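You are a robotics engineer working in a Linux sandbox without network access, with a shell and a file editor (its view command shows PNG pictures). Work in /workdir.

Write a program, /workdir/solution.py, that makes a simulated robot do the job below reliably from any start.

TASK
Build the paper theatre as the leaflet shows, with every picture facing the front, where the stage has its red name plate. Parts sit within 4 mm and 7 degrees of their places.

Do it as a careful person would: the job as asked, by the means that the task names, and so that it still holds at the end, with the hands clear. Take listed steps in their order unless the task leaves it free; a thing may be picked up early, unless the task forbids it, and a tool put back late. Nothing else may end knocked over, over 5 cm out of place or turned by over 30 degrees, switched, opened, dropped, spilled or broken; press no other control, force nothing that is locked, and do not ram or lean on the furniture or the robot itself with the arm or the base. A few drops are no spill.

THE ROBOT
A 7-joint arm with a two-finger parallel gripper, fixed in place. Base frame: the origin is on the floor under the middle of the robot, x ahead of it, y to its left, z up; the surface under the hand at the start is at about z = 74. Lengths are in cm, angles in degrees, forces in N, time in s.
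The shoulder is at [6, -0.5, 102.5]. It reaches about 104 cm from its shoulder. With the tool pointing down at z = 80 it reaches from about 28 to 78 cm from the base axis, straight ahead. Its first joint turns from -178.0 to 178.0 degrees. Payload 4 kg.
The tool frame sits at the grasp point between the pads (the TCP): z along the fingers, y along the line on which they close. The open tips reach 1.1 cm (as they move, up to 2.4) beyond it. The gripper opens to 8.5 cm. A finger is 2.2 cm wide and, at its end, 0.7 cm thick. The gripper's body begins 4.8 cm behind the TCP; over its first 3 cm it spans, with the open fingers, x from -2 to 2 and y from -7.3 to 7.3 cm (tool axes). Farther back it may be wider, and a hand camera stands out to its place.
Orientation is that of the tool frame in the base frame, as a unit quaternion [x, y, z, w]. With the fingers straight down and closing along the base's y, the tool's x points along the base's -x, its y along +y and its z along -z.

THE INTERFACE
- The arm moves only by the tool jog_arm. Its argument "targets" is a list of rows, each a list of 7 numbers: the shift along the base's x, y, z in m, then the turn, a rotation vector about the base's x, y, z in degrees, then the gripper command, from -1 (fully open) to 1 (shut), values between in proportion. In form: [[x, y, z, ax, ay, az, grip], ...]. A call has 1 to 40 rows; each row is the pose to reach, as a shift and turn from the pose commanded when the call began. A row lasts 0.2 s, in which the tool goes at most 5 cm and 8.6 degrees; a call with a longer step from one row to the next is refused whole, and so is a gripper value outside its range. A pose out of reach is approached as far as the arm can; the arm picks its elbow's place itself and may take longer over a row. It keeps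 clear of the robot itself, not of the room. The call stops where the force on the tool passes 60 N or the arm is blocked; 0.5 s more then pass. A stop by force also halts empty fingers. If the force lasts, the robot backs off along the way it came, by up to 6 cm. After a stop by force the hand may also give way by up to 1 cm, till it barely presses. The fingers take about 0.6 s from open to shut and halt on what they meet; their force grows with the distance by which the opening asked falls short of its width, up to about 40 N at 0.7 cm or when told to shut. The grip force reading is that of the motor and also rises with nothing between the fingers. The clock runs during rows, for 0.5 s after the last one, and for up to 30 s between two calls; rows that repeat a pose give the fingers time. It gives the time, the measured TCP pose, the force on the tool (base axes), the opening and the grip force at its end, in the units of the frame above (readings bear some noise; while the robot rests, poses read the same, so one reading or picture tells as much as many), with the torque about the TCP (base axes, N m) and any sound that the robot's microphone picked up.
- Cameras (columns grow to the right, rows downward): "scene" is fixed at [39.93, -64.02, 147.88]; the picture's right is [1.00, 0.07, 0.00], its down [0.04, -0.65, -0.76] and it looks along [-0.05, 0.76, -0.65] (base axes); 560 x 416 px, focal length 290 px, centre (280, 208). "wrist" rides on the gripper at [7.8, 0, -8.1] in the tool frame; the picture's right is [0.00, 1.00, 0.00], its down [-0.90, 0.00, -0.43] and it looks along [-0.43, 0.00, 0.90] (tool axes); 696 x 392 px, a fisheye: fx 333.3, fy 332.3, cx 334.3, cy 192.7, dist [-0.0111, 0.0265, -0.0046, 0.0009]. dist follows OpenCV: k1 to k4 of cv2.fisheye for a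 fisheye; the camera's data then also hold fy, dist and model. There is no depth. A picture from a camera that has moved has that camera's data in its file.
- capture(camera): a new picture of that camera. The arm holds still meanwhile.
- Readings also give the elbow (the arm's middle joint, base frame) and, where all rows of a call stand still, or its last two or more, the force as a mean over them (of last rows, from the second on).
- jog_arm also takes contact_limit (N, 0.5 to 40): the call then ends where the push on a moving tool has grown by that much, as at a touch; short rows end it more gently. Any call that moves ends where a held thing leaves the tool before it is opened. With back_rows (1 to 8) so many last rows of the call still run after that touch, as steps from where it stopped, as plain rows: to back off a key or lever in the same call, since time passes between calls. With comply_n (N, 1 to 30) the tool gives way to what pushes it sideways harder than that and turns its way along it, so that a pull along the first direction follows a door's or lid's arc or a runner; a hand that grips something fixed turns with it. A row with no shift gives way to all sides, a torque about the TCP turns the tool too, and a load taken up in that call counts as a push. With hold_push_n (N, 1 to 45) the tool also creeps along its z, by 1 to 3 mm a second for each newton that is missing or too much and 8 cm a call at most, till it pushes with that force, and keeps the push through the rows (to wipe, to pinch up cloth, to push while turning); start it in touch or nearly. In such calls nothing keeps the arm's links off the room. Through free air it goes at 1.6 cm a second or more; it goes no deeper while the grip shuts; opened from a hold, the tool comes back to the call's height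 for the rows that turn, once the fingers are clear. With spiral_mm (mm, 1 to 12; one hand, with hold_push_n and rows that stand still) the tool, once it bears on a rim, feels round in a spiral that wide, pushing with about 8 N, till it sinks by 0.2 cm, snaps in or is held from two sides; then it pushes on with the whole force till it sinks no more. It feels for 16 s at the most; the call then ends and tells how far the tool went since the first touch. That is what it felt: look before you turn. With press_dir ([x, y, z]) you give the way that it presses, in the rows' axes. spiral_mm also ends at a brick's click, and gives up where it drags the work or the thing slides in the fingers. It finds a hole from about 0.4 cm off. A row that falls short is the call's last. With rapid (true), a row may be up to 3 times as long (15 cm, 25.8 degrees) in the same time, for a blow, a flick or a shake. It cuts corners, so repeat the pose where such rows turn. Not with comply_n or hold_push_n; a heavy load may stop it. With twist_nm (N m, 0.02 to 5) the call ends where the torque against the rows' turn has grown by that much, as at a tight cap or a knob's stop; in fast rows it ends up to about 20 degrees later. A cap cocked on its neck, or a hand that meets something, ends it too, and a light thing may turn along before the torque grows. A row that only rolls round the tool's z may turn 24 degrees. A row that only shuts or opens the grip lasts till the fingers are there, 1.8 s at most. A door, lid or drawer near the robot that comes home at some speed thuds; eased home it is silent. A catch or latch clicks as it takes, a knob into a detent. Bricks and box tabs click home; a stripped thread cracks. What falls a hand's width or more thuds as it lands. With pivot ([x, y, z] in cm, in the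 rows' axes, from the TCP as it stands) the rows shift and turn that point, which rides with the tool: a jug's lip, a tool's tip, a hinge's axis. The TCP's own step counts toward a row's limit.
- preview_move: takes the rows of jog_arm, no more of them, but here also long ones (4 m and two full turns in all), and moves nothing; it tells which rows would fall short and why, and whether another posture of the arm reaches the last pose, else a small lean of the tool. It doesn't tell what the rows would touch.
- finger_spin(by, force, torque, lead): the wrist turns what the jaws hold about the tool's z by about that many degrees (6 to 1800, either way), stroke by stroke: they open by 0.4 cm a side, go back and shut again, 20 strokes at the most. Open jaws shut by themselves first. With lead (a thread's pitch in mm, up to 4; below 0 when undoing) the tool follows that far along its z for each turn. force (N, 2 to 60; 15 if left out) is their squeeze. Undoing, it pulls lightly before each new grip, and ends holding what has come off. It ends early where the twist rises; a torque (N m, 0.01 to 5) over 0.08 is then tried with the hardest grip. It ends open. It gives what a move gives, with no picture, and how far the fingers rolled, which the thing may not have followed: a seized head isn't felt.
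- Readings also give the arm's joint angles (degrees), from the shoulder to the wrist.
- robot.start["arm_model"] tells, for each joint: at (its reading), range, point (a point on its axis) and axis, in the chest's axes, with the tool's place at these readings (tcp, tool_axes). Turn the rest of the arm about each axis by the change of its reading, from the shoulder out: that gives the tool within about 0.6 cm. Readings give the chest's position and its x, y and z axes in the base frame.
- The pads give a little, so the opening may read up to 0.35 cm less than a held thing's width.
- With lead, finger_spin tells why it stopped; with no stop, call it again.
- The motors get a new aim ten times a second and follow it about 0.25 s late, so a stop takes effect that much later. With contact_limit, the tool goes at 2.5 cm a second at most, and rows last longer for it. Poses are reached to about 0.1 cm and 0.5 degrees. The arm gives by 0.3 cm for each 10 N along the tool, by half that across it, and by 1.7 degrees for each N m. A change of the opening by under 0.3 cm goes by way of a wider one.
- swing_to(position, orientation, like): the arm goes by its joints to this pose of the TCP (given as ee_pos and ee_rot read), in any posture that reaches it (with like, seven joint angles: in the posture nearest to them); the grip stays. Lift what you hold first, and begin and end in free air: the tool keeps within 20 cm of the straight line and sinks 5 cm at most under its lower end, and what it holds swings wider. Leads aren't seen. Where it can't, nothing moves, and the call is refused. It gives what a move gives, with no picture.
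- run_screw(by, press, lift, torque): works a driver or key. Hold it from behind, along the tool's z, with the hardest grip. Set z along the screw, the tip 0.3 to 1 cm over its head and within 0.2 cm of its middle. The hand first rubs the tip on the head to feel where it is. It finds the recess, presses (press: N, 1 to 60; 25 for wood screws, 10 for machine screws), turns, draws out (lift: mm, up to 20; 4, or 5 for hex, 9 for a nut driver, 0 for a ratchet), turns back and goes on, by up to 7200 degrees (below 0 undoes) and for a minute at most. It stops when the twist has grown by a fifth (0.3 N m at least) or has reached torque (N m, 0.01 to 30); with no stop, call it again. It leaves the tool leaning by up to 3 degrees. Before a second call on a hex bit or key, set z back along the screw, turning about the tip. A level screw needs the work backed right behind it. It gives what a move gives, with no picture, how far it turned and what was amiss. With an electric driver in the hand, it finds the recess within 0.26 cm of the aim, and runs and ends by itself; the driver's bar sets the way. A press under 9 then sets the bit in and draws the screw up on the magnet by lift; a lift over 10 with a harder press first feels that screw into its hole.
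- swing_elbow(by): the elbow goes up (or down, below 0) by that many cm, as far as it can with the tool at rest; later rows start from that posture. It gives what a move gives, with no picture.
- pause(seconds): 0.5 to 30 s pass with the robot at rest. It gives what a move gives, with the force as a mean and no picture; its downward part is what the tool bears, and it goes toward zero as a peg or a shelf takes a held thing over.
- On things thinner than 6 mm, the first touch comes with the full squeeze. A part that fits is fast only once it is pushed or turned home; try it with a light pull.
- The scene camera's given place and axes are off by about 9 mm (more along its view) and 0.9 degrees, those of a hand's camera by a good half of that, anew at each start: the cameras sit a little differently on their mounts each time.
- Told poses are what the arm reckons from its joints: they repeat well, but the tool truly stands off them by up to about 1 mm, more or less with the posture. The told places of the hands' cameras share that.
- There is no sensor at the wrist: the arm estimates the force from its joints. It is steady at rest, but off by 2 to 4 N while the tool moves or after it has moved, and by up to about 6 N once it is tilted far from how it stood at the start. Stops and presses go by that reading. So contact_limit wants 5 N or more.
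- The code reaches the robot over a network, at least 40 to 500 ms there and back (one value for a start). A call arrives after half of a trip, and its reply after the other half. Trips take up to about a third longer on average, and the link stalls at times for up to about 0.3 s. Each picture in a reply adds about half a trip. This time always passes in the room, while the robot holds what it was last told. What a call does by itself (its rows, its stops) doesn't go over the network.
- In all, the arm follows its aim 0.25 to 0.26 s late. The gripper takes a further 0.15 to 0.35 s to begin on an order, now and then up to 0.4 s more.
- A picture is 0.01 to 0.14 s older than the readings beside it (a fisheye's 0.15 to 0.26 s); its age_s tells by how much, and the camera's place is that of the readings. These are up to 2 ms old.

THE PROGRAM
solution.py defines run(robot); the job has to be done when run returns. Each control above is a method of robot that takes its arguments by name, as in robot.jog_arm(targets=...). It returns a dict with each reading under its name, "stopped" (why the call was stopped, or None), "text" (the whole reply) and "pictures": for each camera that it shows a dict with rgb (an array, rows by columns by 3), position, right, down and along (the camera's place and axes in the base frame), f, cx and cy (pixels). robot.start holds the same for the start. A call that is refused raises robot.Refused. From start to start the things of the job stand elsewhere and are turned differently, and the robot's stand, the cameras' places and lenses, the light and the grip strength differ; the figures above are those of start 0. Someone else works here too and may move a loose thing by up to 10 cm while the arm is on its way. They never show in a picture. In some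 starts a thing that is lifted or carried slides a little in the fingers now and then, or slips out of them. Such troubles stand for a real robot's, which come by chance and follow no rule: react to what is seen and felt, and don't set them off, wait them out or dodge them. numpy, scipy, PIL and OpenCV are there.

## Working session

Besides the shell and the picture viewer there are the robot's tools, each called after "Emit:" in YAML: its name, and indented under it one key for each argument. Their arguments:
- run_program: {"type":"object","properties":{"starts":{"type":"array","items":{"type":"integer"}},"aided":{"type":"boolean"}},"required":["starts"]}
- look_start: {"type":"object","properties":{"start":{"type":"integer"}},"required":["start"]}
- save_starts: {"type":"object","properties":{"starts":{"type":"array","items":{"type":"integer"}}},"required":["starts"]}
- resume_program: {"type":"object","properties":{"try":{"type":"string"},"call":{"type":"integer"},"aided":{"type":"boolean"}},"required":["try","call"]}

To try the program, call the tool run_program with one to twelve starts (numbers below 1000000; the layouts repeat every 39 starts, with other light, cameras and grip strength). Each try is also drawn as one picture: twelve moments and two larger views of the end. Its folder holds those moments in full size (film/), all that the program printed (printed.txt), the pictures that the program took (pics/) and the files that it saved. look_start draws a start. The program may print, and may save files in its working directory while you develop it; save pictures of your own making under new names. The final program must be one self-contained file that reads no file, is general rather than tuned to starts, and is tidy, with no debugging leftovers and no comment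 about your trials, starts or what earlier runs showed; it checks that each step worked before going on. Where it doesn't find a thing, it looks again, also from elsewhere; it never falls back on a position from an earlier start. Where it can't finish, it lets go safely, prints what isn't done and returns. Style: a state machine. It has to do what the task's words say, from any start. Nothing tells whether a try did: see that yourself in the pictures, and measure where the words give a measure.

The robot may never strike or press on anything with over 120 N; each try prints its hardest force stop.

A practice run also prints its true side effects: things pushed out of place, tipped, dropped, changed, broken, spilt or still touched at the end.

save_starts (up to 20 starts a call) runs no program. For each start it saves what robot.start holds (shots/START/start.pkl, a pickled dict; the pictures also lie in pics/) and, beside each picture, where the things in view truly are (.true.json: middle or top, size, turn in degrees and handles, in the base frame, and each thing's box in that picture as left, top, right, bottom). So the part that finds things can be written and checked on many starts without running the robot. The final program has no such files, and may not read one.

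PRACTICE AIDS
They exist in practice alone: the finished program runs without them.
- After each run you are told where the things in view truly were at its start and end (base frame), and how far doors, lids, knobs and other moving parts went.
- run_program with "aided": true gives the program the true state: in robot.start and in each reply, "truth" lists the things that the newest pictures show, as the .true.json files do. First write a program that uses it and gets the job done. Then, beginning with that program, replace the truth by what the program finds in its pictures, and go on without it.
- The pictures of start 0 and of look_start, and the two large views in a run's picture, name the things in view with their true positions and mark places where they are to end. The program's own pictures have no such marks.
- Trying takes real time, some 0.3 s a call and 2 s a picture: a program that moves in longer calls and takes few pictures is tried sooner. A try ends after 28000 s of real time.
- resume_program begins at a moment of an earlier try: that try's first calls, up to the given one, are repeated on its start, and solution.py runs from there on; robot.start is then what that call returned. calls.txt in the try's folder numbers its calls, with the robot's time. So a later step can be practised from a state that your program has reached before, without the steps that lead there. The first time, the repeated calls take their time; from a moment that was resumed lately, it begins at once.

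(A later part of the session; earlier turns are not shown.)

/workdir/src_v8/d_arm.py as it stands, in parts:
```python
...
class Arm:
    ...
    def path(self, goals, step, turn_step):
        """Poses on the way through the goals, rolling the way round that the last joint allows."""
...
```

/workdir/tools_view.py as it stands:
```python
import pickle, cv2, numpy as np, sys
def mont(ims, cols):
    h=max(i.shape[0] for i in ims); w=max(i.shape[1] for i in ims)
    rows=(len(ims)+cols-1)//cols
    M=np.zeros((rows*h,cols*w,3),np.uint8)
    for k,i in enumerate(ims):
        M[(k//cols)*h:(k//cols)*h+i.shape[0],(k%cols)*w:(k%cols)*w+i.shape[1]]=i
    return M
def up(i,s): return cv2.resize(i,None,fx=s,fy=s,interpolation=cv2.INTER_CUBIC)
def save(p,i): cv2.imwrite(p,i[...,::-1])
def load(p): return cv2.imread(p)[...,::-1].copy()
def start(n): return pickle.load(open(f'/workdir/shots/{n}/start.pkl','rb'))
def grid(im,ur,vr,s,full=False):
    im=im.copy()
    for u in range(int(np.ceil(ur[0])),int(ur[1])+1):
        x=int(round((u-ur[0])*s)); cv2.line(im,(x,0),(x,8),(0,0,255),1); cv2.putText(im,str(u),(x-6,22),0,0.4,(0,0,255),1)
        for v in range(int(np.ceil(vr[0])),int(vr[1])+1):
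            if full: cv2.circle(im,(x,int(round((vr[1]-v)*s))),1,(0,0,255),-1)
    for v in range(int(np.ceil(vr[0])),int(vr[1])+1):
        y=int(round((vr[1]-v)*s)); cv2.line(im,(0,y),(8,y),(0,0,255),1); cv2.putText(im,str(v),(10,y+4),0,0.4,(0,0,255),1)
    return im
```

View /workdir/runs/048_start203/film.png

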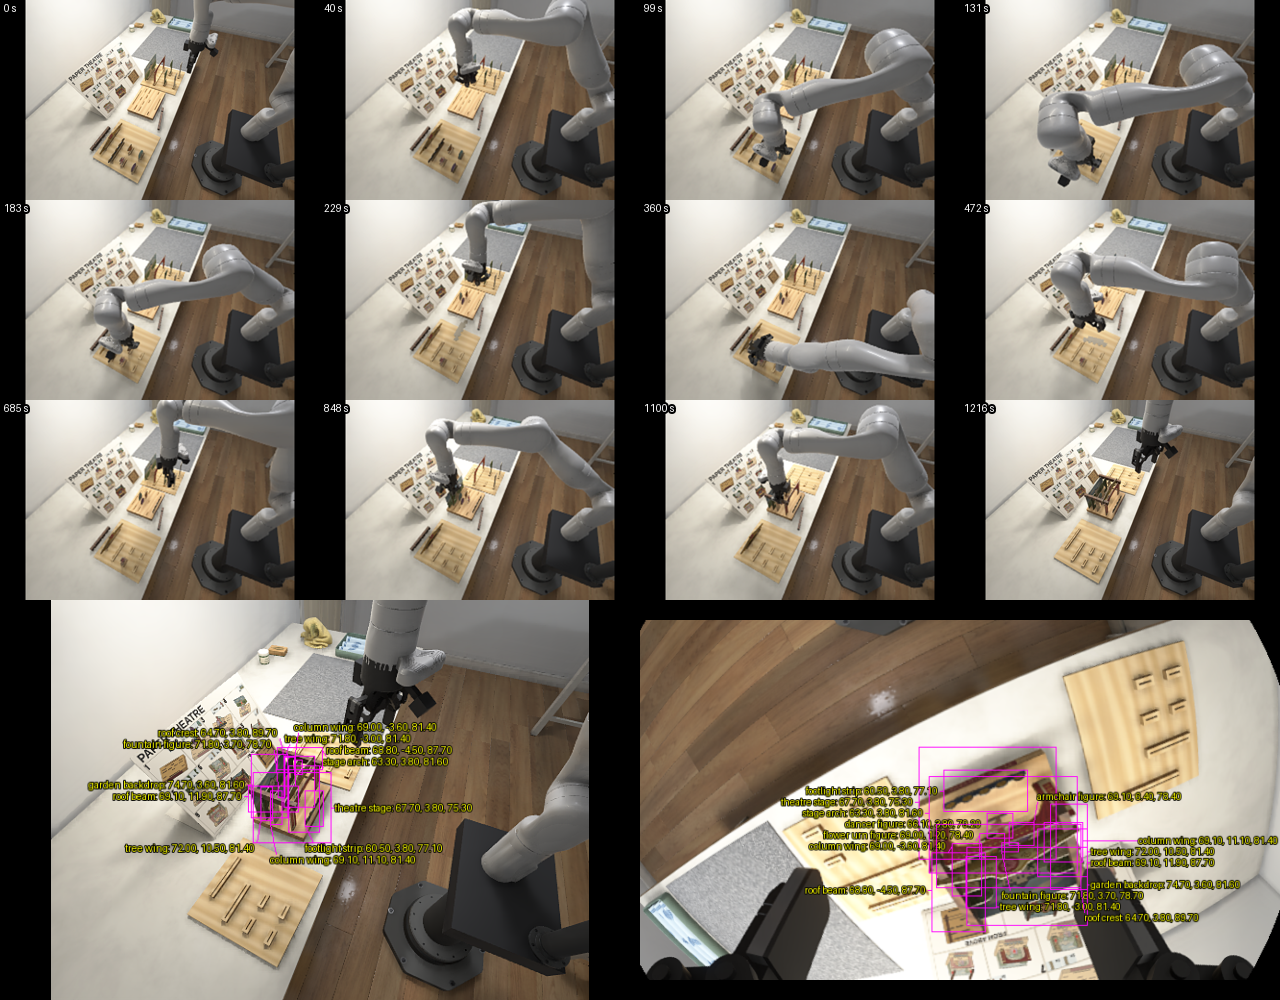

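Emit:
run_program:
  starts: [205,206,207,208]

```text
start 205: the program ran to its end; ended at 671 s after 421 calls; force stops 0; side effects: none; picture: runs/049_start205/film.png
truly, at the start (base frame, cm): theatre stage middle [60.2, 19.8, 75.3], turned -163.0 degrees; fountain figure middle [52.3, 48.4, 78.2], turned -88.0 degrees; armchair figure middle [52.1, 54.7, 78.0], turned -88.0 degrees; flower urn figure middle [58.3, 48.6, 78.0], turned -88.0 degrees; dancer figure middle [58.1, 55.0, 78.7], turned -88.0 degrees; footlight strip middle [64.2, 52.0, 76.7], turned -88.0 degrees; garden backdrop middle [69.2, -4.8, 81.2], turned -90.0 degrees; tree wing middle [55.7, 0.2, 81.0], turned -90.0 degrees; tree wing middle [55.8, -10.0, 81.0], turned -90.0 degrees; column wing middle [48.9, 0.7, 81.0], turned -90.0 degrees; column wing middle [49.0, -10.7, 81.0], turned -90.0 degrees; stage arch middle [62.3, -4.8, 81.2], turned -90.0 degrees; roof beam middle [46.2, 43.6, 74.6], turned 178.0 degrees; roof beam middle [61.7, 45.8, 75.9], turned 178.0 degrees; roof crest middle [70.8, 48.0, 77.2], turned -88.0 degrees; scenery board middle [59.1, -4.9, 74.9], turned -90.0 degrees
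truly, at the end (base frame, cm): theatre stage middle [60.2, 19.8, 75.3], turned -163.0 degrees; fountain figure middle [61.5, 15.8, 78.7], turned -163.0 degrees; armchair figure middle [63.2, 19.3, 78.4], turned -163.0 degrees; flower urn figure middle [58.2, 17.8, 78.4], turned -164.0 degrees; dancer figure middle [59.8, 21.4, 79.2], turned -163.0 degrees; footlight strip middle [58.2, 26.7, 77.1], turned -163.0 degrees; garden backdrop middle [62.3, 13.1, 81.6], turned -163.0 degrees; tree wing middle [67.8, 17.7, 81.4], turned -164.0 degrees; tree wing middle [55.0, 13.9, 81.4], turned -163.0 degrees; column wing middle [67.7, 20.6, 81.4], turned -163.0 degrees; column wing middle [53.6, 16.4, 81.4], turned -164.0 degrees; stage arch middle [59.0, 24.1, 81.6], turned -163.0 degrees; roof beam middle [68.5, 21.0, 87.7], turned -164.0 degrees; roof beam middle [52.8, 16.2, 87.7], turned -163.0 degrees; roof crest middle [59.3, 22.7, 89.7], turned -163.0 degrees; scenery board middle [59.1, -4.9, 74.9], turned -90.0 degrees
The theatre is built.

start 206: the program ran to its end; ended at 581 s after 383 calls; force stops 0; side effects: none; picture: runs/049_start206/film.png
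truly, at the start (base frame, cm): theatre stage middle [54.0, 4.2, 75.3], turned -95.0 degrees; fountain figure middle [46.0, 31.3, 78.2], turned -85.0 degrees; armchair figure middle [45.4, 37.6, 78.0], turned -85.0 degrees; flower urn figure middle [52.0, 31.8, 78.0], turned -85.0 degrees; dancer figure middle [51.4, 38.2, 78.7], turned -85.0 degrees; footlight strip middle [57.7, 35.5, 76.7], turned -85.0 degrees; garden backdrop middle [66.0, -21.0, 81.2], turned -90.0 degrees; tree wing middle [52.6, -15.9, 81.0], turned -90.0 degrees; tree wing middle [52.6, -26.1, 81.0], turned -90.0 degrees; column wing middle [45.8, -15.3, 81.0], turned -90.0 degrees; column wing middle [45.8, -26.7, 81.0], turned -90.0 degrees; stage arch middle [59.2, -21.0, 81.2], turned -90.0 degrees; roof beam middle [53.0, 19.4, 75.9], turned -75.0 degrees; roof beam middle [83.4, 37.9, 75.1], turned 36.0 degrees; roof crest middle [64.5, 31.9, 77.2], turned -85.0 degrees; scenery board middle [56.0, -21.0, 74.9], turned -90.0 degrees
truly, at the end (base frame, cm): theatre stage middle [54.0, 4.2, 75.3], turned -95.0 degrees; fountain figure middle [58.2, 3.8, 78.7], turned -94.0 degrees; armchair figure middle [55.6, 6.6, 78.4], turned -94.0 degrees; flower urn figure middle [55.2, 1.6, 78.4], turned -95.0 degrees; dancer figure middle [52.4, 4.3, 79.2], turned -94.0 degrees; footlight strip middle [46.8, 4.8, 77.1], turned -95.0 degrees; garden backdrop middle [61.0, 3.7, 81.6], turned -95.0 degrees; tree wing middle [58.7, 10.6, 81.4], turned -94.0 degrees; tree wing middle [57.6, -2.8, 81.4], turned -95.0 degrees; column wing middle [56.0, 11.4, 81.4], turned -95.0 degrees; column wing middle [54.8, -3.2, 81.4], turned -95.0 degrees; stage arch middle [49.6, 4.5, 81.6], turned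 -95.0 degrees; roof beam middle [54.7, -4.0, 87.7], turned -94.0 degrees; roof beam middle [55.9, 12.3, 87.7], turned -94.0 degrees; roof crest middle [51.0, 4.5, 89.7], turned -94.0 degrees; scenery board middle [56.0, -21.0, 74.9], turned -90.0 degrees
The theatre is built.

start 207: the program ran to its end; ended at 516 s after 363 calls; force stops 0; side effects: none; picture: runs/049_start207/film.png
truly, at the start (base frame, cm): theatre stage middle [64.2, -0.2, 75.3], turned -90.0 degrees; fountain figure middle [53.8, 26.6, 78.2], turned -91.0 degrees; armchair figure middle [54.0, 33.0, 78.0], turned -91.0 degrees; flower urn figure middle [59.8, 26.6, 78.0], turned -91.0 degrees; dancer figure middle [60.0, 32.9, 78.7], turned -91.0 degrees; footlight strip middle [65.9, 29.6, 76.7], turned -91.0 degrees; garden backdrop middle [70.2, -26.0, 81.2], turned -92.0 degrees; tree wing middle [56.9, -20.5, 81.0], turned -92.0 degrees; tree wing middle [56.6, -30.7, 81.0], turned -92.0 degrees; column wing middle [50.1, -19.8, 81.0], turned -92.0 degrees; column wing middle [49.8, -31.2, 81.0], turned -92.0 degrees; stage arch middle [63.3, -25.8, 81.2], turned -92.0 degrees; roof beam middle [63.0, 36.4, 75.9], turned 8.0 degrees; roof beam middle [46.3, 18.0, 75.1], turned 1.0 degrees; roof crest middle [72.3, 25.3, 77.2], turned -91.0 degrees; figure board middle [62.3, 25.5, 74.9], turned -91.0 degrees
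truly, at the end (base frame, cm): theatre stage middle [64.2, -0.2, 75.3], turned -90.0 degrees; fountain figure middle [68.4, -0.3, 78.7], turned -90.0 degrees; armchair figure middle [65.6, 2.3, 78.4], turned -90.0 degrees; flower urn figure middle [65.6, -2.8, 78.4], turned -90.0 degrees; dancer figure middle [62.6, -0.2, 79.2], turned -90.0 degrees; footlight strip middle [57.0, -0.1, 77.1], turned -90.0 degrees; garden backdrop middle [71.2, -0.2, 81.6], turned -90.0 degrees; tree wing middle [68.4, 6.5, 81.4], turned -90.0 degrees; tree wing middle [68.3, -7.0, 81.4], turned -91.0 degrees; column wing middle [65.7, 7.1, 81.4], turned -90.0 degrees; column wing middle [65.5, -7.5, 81.4], turned -90.0 degrees; stage arch middle [59.8, -0.2, 81.6], turned -90.0 degrees; roof beam middle [65.6, 8.0, 87.7], turned -90.0 degrees; roof beam middle [65.4, -8.4, 87.7], turned -90.0 degrees; roof crest middle [61.2, -0.2, 89.7], turned -91.0 degrees
The theatre is built.

start 208: the program ran to its end; ended at 759 s after 405 calls; force stops 0; side effects: none; picture: runs/049_start208/film.png
truly, at the start (base frame, cm): theatre stage middle [51.7, -0.3, 75.3], turned -19.0 degrees; fountain figure middle [47.5, 26.0, 78.2], turned -90.0 degrees; armchair figure middle [47.5, 32.4, 78.0], turned -90.0 degrees; flower urn figure middle [53.5, 26.1, 78.0], turned -90.0 degrees; dancer figure middle [53.5, 32.4, 78.7], turned -90.0 degrees; footlight strip middle [59.5, 29.2, 76.7], turned -90.0 degrees; garden backdrop middle [65.1, -26.1, 81.2], turned -90.0 degrees; tree wing middle [51.7, -20.9, 81.0], turned -90.0 degrees; tree wing middle [51.7, -31.1, 81.0], turned -90.0 degrees; column wing middle [44.9, -20.3, 81.0], turned -90.0 degrees;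 column wing middle [44.9, -31.7, 81.0], turned -90.0 degrees; stage arch middle [58.3, -26.1, 81.2], turned -90.0 degrees; roof beam middle [70.1, 27.9, 75.1], turned -179.0 degrees; roof beam middle [46.7, 20.2, 75.9], turned 95.0 degrees; roof crest middle [66.0, 25.0, 77.2], turned -90.0 degrees; figure board middle [56.0, 25.0, 74.9], turned -90.0 degrees
truly, at the end (base frame, cm): theatre stage middle [51.7, -0.2, 75.3], turned -19.0 degrees; fountain figure middle [53.1, 3.7, 78.7], turned -19.0 degrees; armchair figure middle [49.7, 1.9, 78.4], turned -19.0 degrees; flower urn figure middle [54.6, 0.2, 78.4], turned -19.0 degrees; dancer figure middle [51.1, -1.8, 79.2], turned -19.0 degrees; footlight strip middle [49.4, -7.1, 77.1], turned -19.0 degrees; garden backdrop middle [54.0, 6.4, 81.6], turned -19.0 degrees; tree wing middle [46.7, 5.9, 81.4], turned -19.0 degrees; tree wing middle [59.4, 1.5, 81.4], turned -19.0 degrees; column wing middle [45.3, 3.4, 81.4], turned -19.0 degrees; column wing middle [59.1, -1.3, 81.4], turned -19.0 degrees; stage arch middle [50.3, -4.4, 81.6], turned -19.0 degrees; roof beam middle [59.9, -1.7, 87.7], turned -19.0 degrees; roof beam middle [44.3, 3.6, 87.7], turned -19.0 degrees; roof crest middle [50.7, -3.1, 89.7], turned -19.0 degrees; figure board middle [56.1, 25.0, 74.9], turned -90.0 degrees
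The theatre is built.
```

```bash
cd /workdir && python3 chk.py <<'E'
truly, at the end (base frame, cm): theatre stage middle [60.2, 19.8, 75.3], turned -163.0 degrees; fountain figure middle [61.5, 15.8, 78.7], turned -163.0 degrees; armchair figure middle [63.2, 19.3, 78.4], turned -163.0 degrees; flower urn figure middle [58.2, 17.8, 78.4], turned -164.0 degrees; dancer figure middle [59.8, 21.4, 79.2], turned -163.0 degrees; footlight strip middle [58.2, 26.7, 77.1], turned -163.0 degrees; garden backdrop middle [62.3, 13.1, 81.6], turned -163.0 degrees; tree wing middle [67.8, 17.7, 81.4], turned -164.0 degrees; tree wing middle [55.0, 13.9, 81.4], turned -163.0 degrees; column wing middle [67.7, 20.6, 81.4], turned -163.0 degrees; column wing middle [53.6, 16.4, 81.4], turned -164.0 degrees; stage arch middle [59.0, 24.1, 81.6], turned -163.0 degrees; roof beam middle [68.5, 21.0, 87.7], turned -164.0 degrees; roof beam middle [52.8, 16.2, 87.7], turned -163.0 degrees; roof crest middle [59.3, 22.7, 89.7], turned -163.0 degrees; scenery board middle [59.1, -4.9, 74.9], turned -90.0 degrees
truly, at the end (base frame, cm): theatre stage middle [54.0, 4.2, 75.3], turned -95.0 degrees; fountain figure middle [58.2, 3.8, 78.7], turned -94.0 degrees; armchair figure middle [55.6, 6.6, 78.4], turned -94.0 degrees; flower urn figure middle [55.2, 1.6, 78.4], turned -95.0 degrees; dancer figure middle [52.4, 4.3, 79.2], turned -94.0 degrees; footlight strip middle [46.8, 4.8, 77.1], turned -95.0 degrees; garden backdrop middle [61.0, 3.7, 81.6], turned -95.0 degrees; tree wing middle [58.7, 10.6, 81.4], turned -94.0 degrees; tree wing middle [57.6, -2.8, 81.4], turned -95.0 degrees; column wing middle [56.0, 11.4, 81.4], turned -95.0 degrees; column wing middle [54.8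, -3.2, 81.4], turned -95.0 degrees; stage arch middle [49.6, 4.5, 81.6], turned -95.0 degrees; roof beam middle [54.7, -4.0, 87.7], turned -94.0 degrees; roof beam middle [55.9, 12.3, 87.7], turned -94.0 degrees; roof crest middle [51.0, 4.5, 89.7], turned -94.0 degrees; scenery board middle [56.0, -21.0, 74.9], turned -90.0 degrees
truly, at the end (base frame, cm): theatre stage middle [64.2, -0.2, 75.3], turned -90.0 degrees; fountain figure middle [68.4, -0.3, 78.7], turned -90.0 degrees; armchair figure middle [65.6, 2.3, 78.4], turned -90.0 degrees; flower urn figure middle [65.6, -2.8, 78.4], turned -90.0 degrees; dancer figure middle [62.6, -0.2, 79.2], turned -90.0 degrees; footlight strip middle [57.0, -0.1, 77.1], turned -90.0 degrees; garden backdrop middle [71.2, -0.2, 81.6], turned -90.0 degrees; tree wing middle [68.4, 6.5, 81.4], turned -90.0 degrees; tree wing middle [68.3, -7.0, 81.4], turned -91.0 degrees; column wing middle [65.7, 7.1, 81.4], turned -90.0 degrees; column wing middle [65.5, -7.5, 81.4], turned -90.0 degrees; stage arch middle [59.8, -0.2, 81.6], turned -90.0 degrees; roof beam middle [65.6, 8.0, 87.7], turned -90.0 degrees; roof beam middle [65.4, -8.4, 87.7], turned -90.0 degrees; roof crest middle [61.2, -0.2, 89.7], turned -91.0 degrees
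truly, at the end (base frame, cm): theatre stage middle [51.7, -0.2, 75.3], turned -19.0 degrees; fountain figure middle [53.1, 3.7, 78.7], turned -19.0 degrees; armchair figure middle [49.7, 1.9, 78.4], turned -19.0 degrees; flower urn figure middle [54.6, 0.2, 78.4], turned -19.0 degrees; dancer figure middle [51.1, -1.8, 79.2], turned -19.0 degrees; footlight strip middle [49.4, -7.1, 77.1], turned -19.0 degrees; garden backdrop middle [54.0, 6.4, 81.6], turned -19.0 degrees; tree wing middle [46.7, 5.9, 81.4], turned -19.0 degrees; tree wing middle [59.4, 1.5, 81.4], turned -19.0 degrees; column wing middle [45.3, 3.4, 81.4], turned -19.0 degrees; column wing middle [59.1, -1.3, 81.4], turned -19.0 degrees; stage arch middle [50.3, -4.4, 81.6], turned -19.0 degrees; roof beam middle [59.9, -1.7, 87.7], turned -19.0 degrees; roof beam middle [44.3, 3.6, 87.7], turned -19.0 degrees; roof crest middle [50.7, -3.1, 89.7], turned -19.0 degrees; figure board middle [56.1, 25.0, 74.9], turned -90.0 degrees
E
cmp solution.py final_v2.py && echo same; grep -n "#" solution.py | grep -v "# ---" | cut -c1-150; grep -n "open(\|pickle\|truth\|import " solution.py
```

```text
truly, at th 14 parts; worst 0.13 cm (armchair figure); worst turn 1 OK
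truly, at th 14 parts; worst 0.15 cm (roof beam); worst turn 1 OK
truly, at th 14 parts; worst 0.14 cm (tree wing); worst turn 1 OK
truly, at th 14 parts; worst 0.18 cm (column wing); worst turn 0 OK
same
27:# A pose is a 4 x 4 matrix.  Lengths are in cm, angles in degrees.
214:# Stage, boards and cards share their axes: x to the right as seen from the front, y to the
215:# back, z up.  A card's origin is the middle of its tab's lower edge.  A beam's origin is its
216:# middle, and its x runs from the end with the crest's slot to the far end.
283:# In the leaflet's order: name, outline, board, place on the board, length of its holder,
284:# place on the stage, and the middle and length of each of its slots there.
2035:# Where to aim at one try after another: along a slot and across it.
2043:# A card's way into a slot's mouth: across it, and over its rim.  One that is held by its rims goes in straight.
16:from collections import Counter
17:from functools import cache
18:from itertools import product
20:import cv2
21:import numpy as np
22:from scipy.ndimage import gaussian_filter1d, maximum_filter1d, uniform_filter1d
23:from scipy.spatial import cKDTree
24:from scipy.spatial.transform import Rotation
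```

View /workdir/runs/049_start208/film.png

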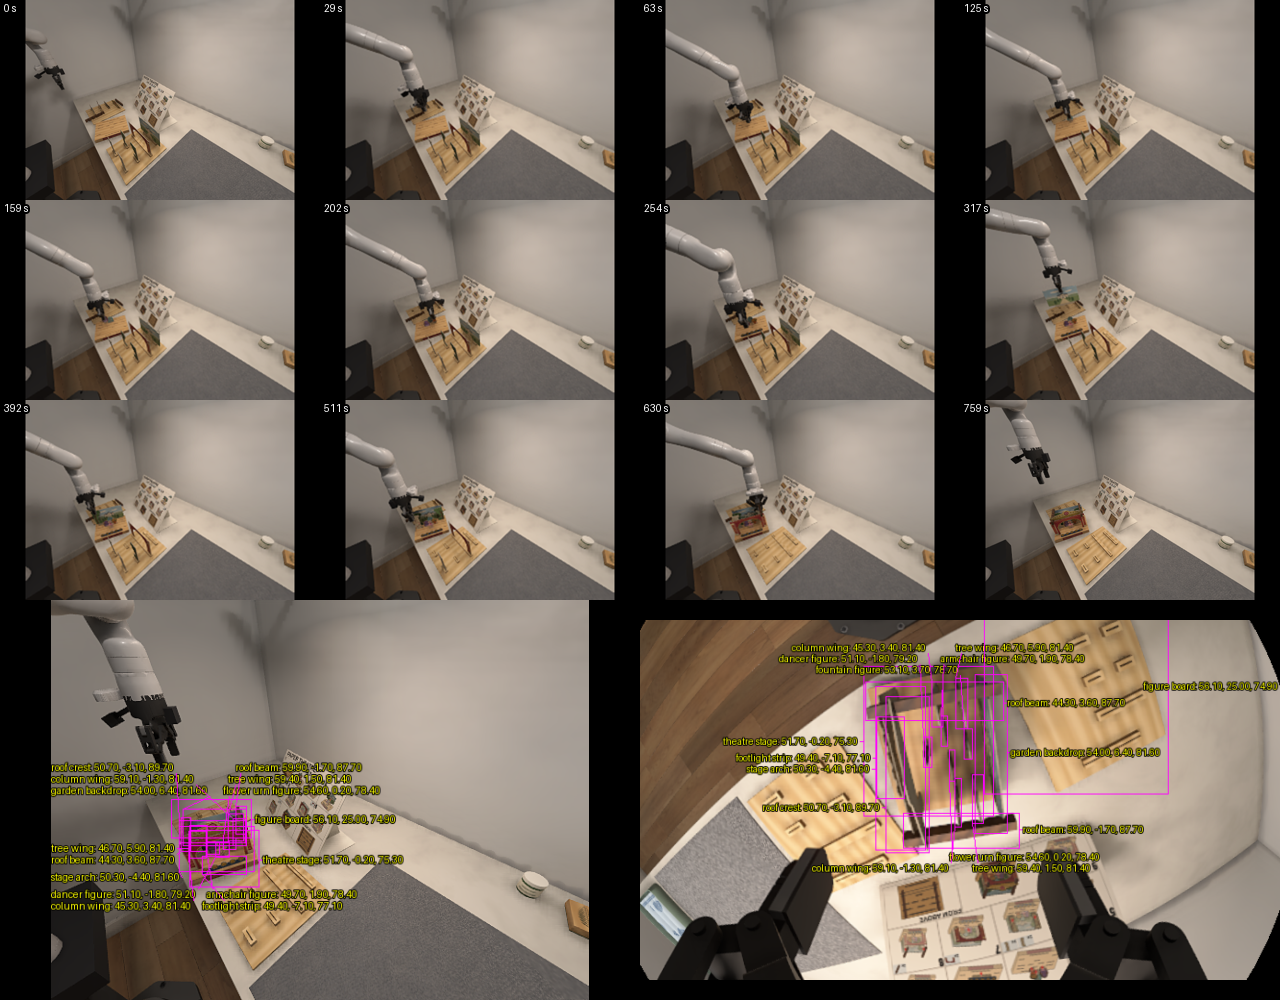

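Emit:
run_program:
  starts: [209,216]

```text
start 209: the program ran to its end; ended at 574 s after 419 calls; force stops 0; side effects: none; picture: runs/050_start209/film.png
truly, at the start (base frame, cm): theatre stage middle [55.3, -0.3, 75.3], turned -88.0 degrees; fountain figure middle [42.5, 26.0, 78.2], turned -90.0 degrees; armchair figure middle [42.5, 32.4, 78.0], turned -90.0 degrees; flower urn figure middle [48.5, 26.1, 78.0], turned -90.0 degrees; dancer figure middle [48.5, 32.4, 78.7], turned -90.0 degrees; footlight strip middle [54.5, 29.2, 76.7], turned -90.0 degrees; garden backdrop middle [61.2, -25.9, 81.2], turned -91.0 degrees; tree wing middle [47.9, -20.6, 81.0], turned -91.0 degrees; tree wing middle [47.7, -30.8, 81.0], turned -91.0 degrees; column wing middle [41.1, -19.9, 81.0], turned -91.0 degrees; column wing middle [40.9, -31.3, 81.0], turned -91.0 degrees; stage arch middle [54.4, -25.8, 81.2], turned -91.0 degrees; roof beam middle [49.3, 46.9, 75.1], turned 41.0 degrees; roof beam middle [34.6, -9.0, 75.1], turned 174.0 degrees; roof crest middle [61.0, 25.0, 77.2], turned -90.0 degrees; figure board middle [51.0, 25.0, 74.9], turned -90.0 degrees
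truly, at the end (base frame, cm): theatre stage middle [55.3, -0.3, 75.3], turned -88.0 degrees; fountain figure middle [59.6, -0.2, 78.7], turned -88.0 degrees; flower urn figure middle [56.9, -2.8, 78.4], turned -88.0 degrees; dancer figure middle [53.7, -0.3, 79.2], turned -88.0 degrees; footlight strip middle [48.2, -0.5, 77.1], turned -88.0 degrees; garden backdrop middle [62.3, 0.0, 81.6], turned -88.0 degrees; tree wing middle [59.3, 6.6, 81.4], turned -88.0 degrees; tree wing middle [59.8, -6.9, 81.4], turned -88.0 degrees; column wing middle [56.5, 7.1, 81.4], turned -88.0 degrees; column wing middle [57.0, -7.5, 81.4], turned -88.0 degrees; stage arch middle [50.9, -0.4, 81.6], turned -88.0 degrees; roof beam middle [56.9, -8.4, 87.7], turned -88.0 degrees; roof beam middle [56.3, 8.0, 87.7], turned -88.0 degrees; roof crest middle [52.3, -0.4, 89.7], turned -88.0 degrees; leaflet middle [80.3, -2.1, 87.3], turned -84.0 degrees; scenery board middle [51.1, -25.8, 74.9], turned -91.0 degrees
The theatre is built.

start 216: the program ran to its end; ended at 643 s after 386 calls; force stops 0; side effects: none; picture: runs/050_start216/film.png
truly, at the start (base frame, cm): theatre stage middle [61.1, 14.7, 75.3], turned -95.0 degrees; fountain figure middle [46.3, 44.6, 78.2], turned -87.0 degrees; armchair figure middle [46.0, 51.0, 78.0], turned -87.0 degrees; flower urn figure middle [52.3, 45.0, 78.0], turned -87.0 degrees; dancer figure middle [52.0, 51.3, 78.7], turned -87.0 degrees; footlight strip middle [58.1, 48.4, 76.7], turned -87.0 degrees; garden backdrop middle [66.2, -11.1, 81.2], turned -92.0 degrees; tree wing middle [53.0, -5.5, 81.0], turned -92.0 degrees; tree wing middle [52.6, -15.6, 81.0], turned -92.0 degrees; column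 wing middle [46.3, -4.6, 81.0], turned -92.0 degrees; column wing middle [45.8, -16.0, 81.0], turned -92.0 degrees; stage arch middle [59.4, -10.8, 81.2], turned -92.0 degrees; roof beam middle [51.7, 38.4, 75.9], turned -87.0 degrees; roof beam middle [43.2, 28.8, 75.7], turned 151.0 degrees; roof crest middle [64.8, 44.6, 77.2], turned -87.0 degrees; scenery board middle [56.2, -10.7, 74.9], turned -92.0 degrees
truly, at the end (base frame, cm): theatre stage middle [61.1, 14.7, 75.3], turned -95.0 degrees; fountain figure middle [65.3, 14.3, 78.7], turned -95.0 degrees; armchair figure middle [62.7, 17.1, 78.4], turned -95.0 degrees; flower urn figure middle [62.3, 12.1, 78.4], turned -95.0 degrees; dancer figure middle [59.5, 14.9, 79.2], turned -95.0 degrees; footlight strip middle [53.9, 15.4, 77.1], turned -95.0 degrees; garden backdrop middle [68.1, 14.1, 81.6], turned -95.0 degrees; tree wing middle [65.9, 21.0, 81.4], turned -95.0 degrees; tree wing middle [64.6, 7.7, 81.4], turned -95.0 degrees; column wing middle [63.1, 21.9, 81.4], turned -95.0 degrees; column wing middle [61.8, 7.3, 81.4], turned -95.0 degrees; stage arch middle [56.7, 15.1, 81.6], turned -95.0 degrees; roof beam middle [63.1, 22.8, 87.7], turned -95.0 degrees; roof beam middle [61.6, 6.5, 87.7], turned -95.0 degrees; roof crest middle [58.1, 15.0, 89.7], turned -95.0 degrees; scenery board middle [56.2, -10.7, 74.9], turned -92.0 degrees
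The theatre is built.
```

```bash
cd /workdir && export OMP_NUM_THREADS=1 && python3 chk.py <<'E'
truly, at the end (base frame, cm): theatre stage middle [55.3, -0.3, 75.3], turned -88.0 degrees; fountain figure middle [59.6, -0.2, 78.7], turned -88.0 degrees; flower urn figure middle [56.9, -2.8, 78.4], turned -88.0 degrees; dancer figure middle [53.7, -0.3, 79.2], turned -88.0 degrees; footlight strip middle [48.2, -0.5, 77.1], turned -88.0 degrees; garden backdrop middle [62.3, 0.0, 81.6], turned -88.0 degrees; tree wing middle [59.3, 6.6, 81.4], turned -88.0 degrees; tree wing middle [59.8, -6.9, 81.4], turned -88.0 degrees; column wing middle [56.5, 7.1, 81.4], turned -88.0 degrees; column wing middle [57.0, -7.5, 81.4], turned -88.0 degrees; stage arch middle [50.9, -0.4, 81.6], turned -88.0 degrees; roof beam middle [56.9, -8.4, 87.7], turned -88.0 degrees; roof beam middle [56.3, 8.0, 87.7], turned -88.0 degrees; roof crest middle [52.3, -0.4, 89.7], turned -88.0 degrees; leaflet middle [80.3, -2.1, 87.3], turned -84.0 degrees; scenery board middle [51.1, -25.8, 74.9], turned -91.0 degrees
truly, at the end (base frame, cm): theatre stage middle [61.1, 14.7, 75.3], turned -95.0 degrees; fountain figure middle [65.3, 14.3, 78.7], turned -95.0 degrees; armchair figure middle [62.7, 17.1, 78.4], turned -95.0 degrees; flower urn figure middle [62.3, 12.1, 78.4], turned -95.0 degrees; dancer figure middle [59.5, 14.9, 79.2], turned -95.0 degrees; footlight strip middle [53.9, 15.4, 77.1], turned -95.0 degrees; garden backdrop middle [68.1, 14.1, 81.6], turned -95.0 degrees; tree wing middle [65.9, 21.0, 81.4], turned -95.0 degrees; tree wing middle [64.6, 7.7, 81.4], turned -95.0 degrees; column wing middle [63.1, 21.9, 81.4], turned -95.0 degrees; column wing middle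 [61.8, 7.3, 81.4], turned -95.0 degrees; stage arch middle [56.7, 15.1, 81.6], turned -95.0 degrees; roof beam middle [63.1, 22.8, 87.7], turned -95.0 degrees; roof beam middle [61.6, 6.5, 87.7], turned -95.0 degrees; roof crest middle [58.1, 15.0, 89.7], turned -95.0 degrees; scenery board middle [56.2, -10.7, 74.9], turned -92.0 degrees
E
python3 - <<'E'
from dev import *
P=sorted(glob.glob('/workdir/runs/050_start209/pics/*wrist.png'),key=lambda p:int(os.path.basename(p).split('_')[0]))[-6:]
save('v/a.png',mont([up(load(p)[40:290,200:470],1.7) for p in P],3))
E
cmp solution.py final_v2.py && cmp solution.py runs/050_start209/solution.py && echo same
```

```text
truly, at th 13 parts; worst 0.13 cm (column wing); worst turn 0 CHECK
truly, at th 14 parts; worst 0.12 cm (flower urn figure); worst turn 0 OK
same
```

View /workdir/v/a.png

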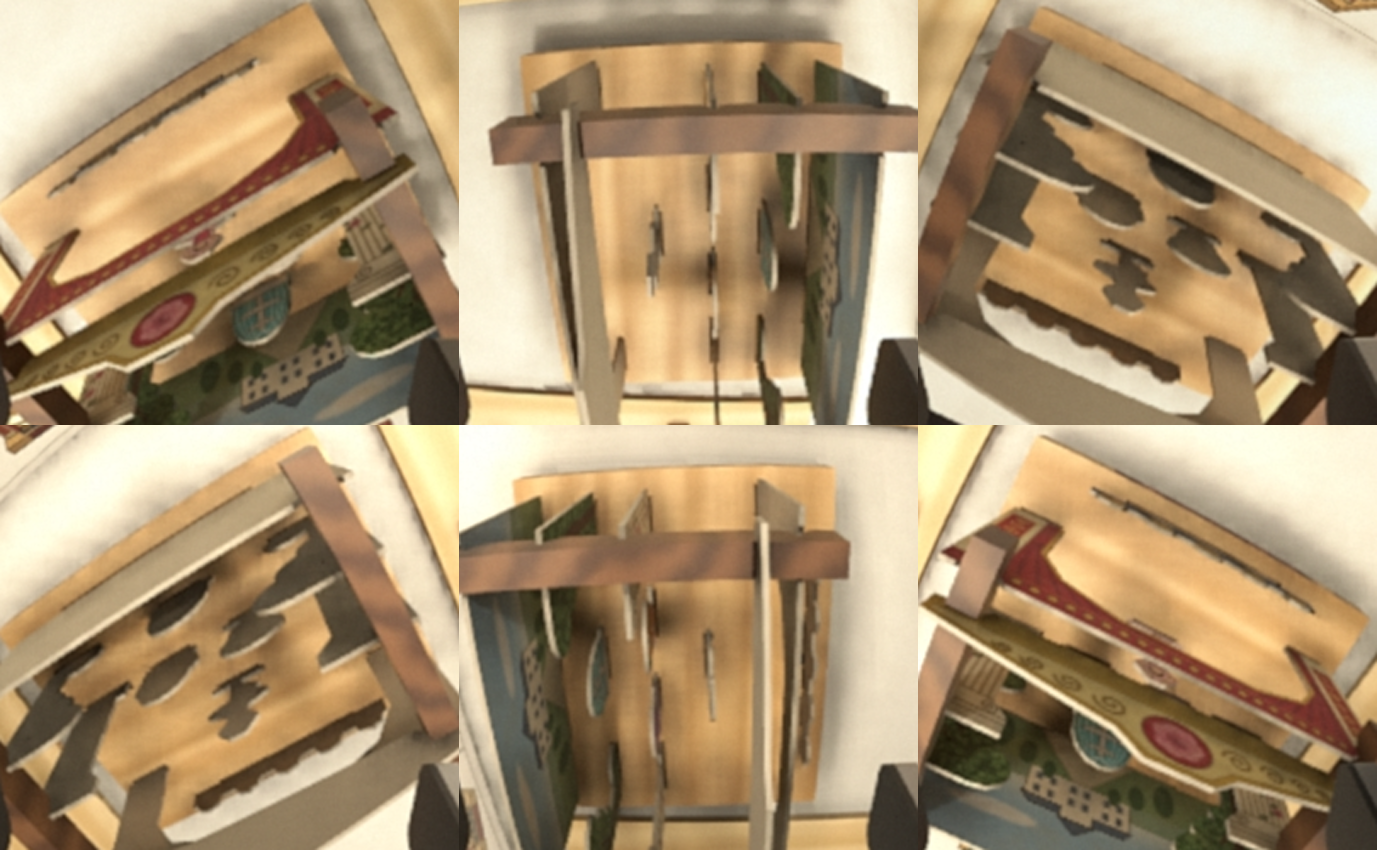

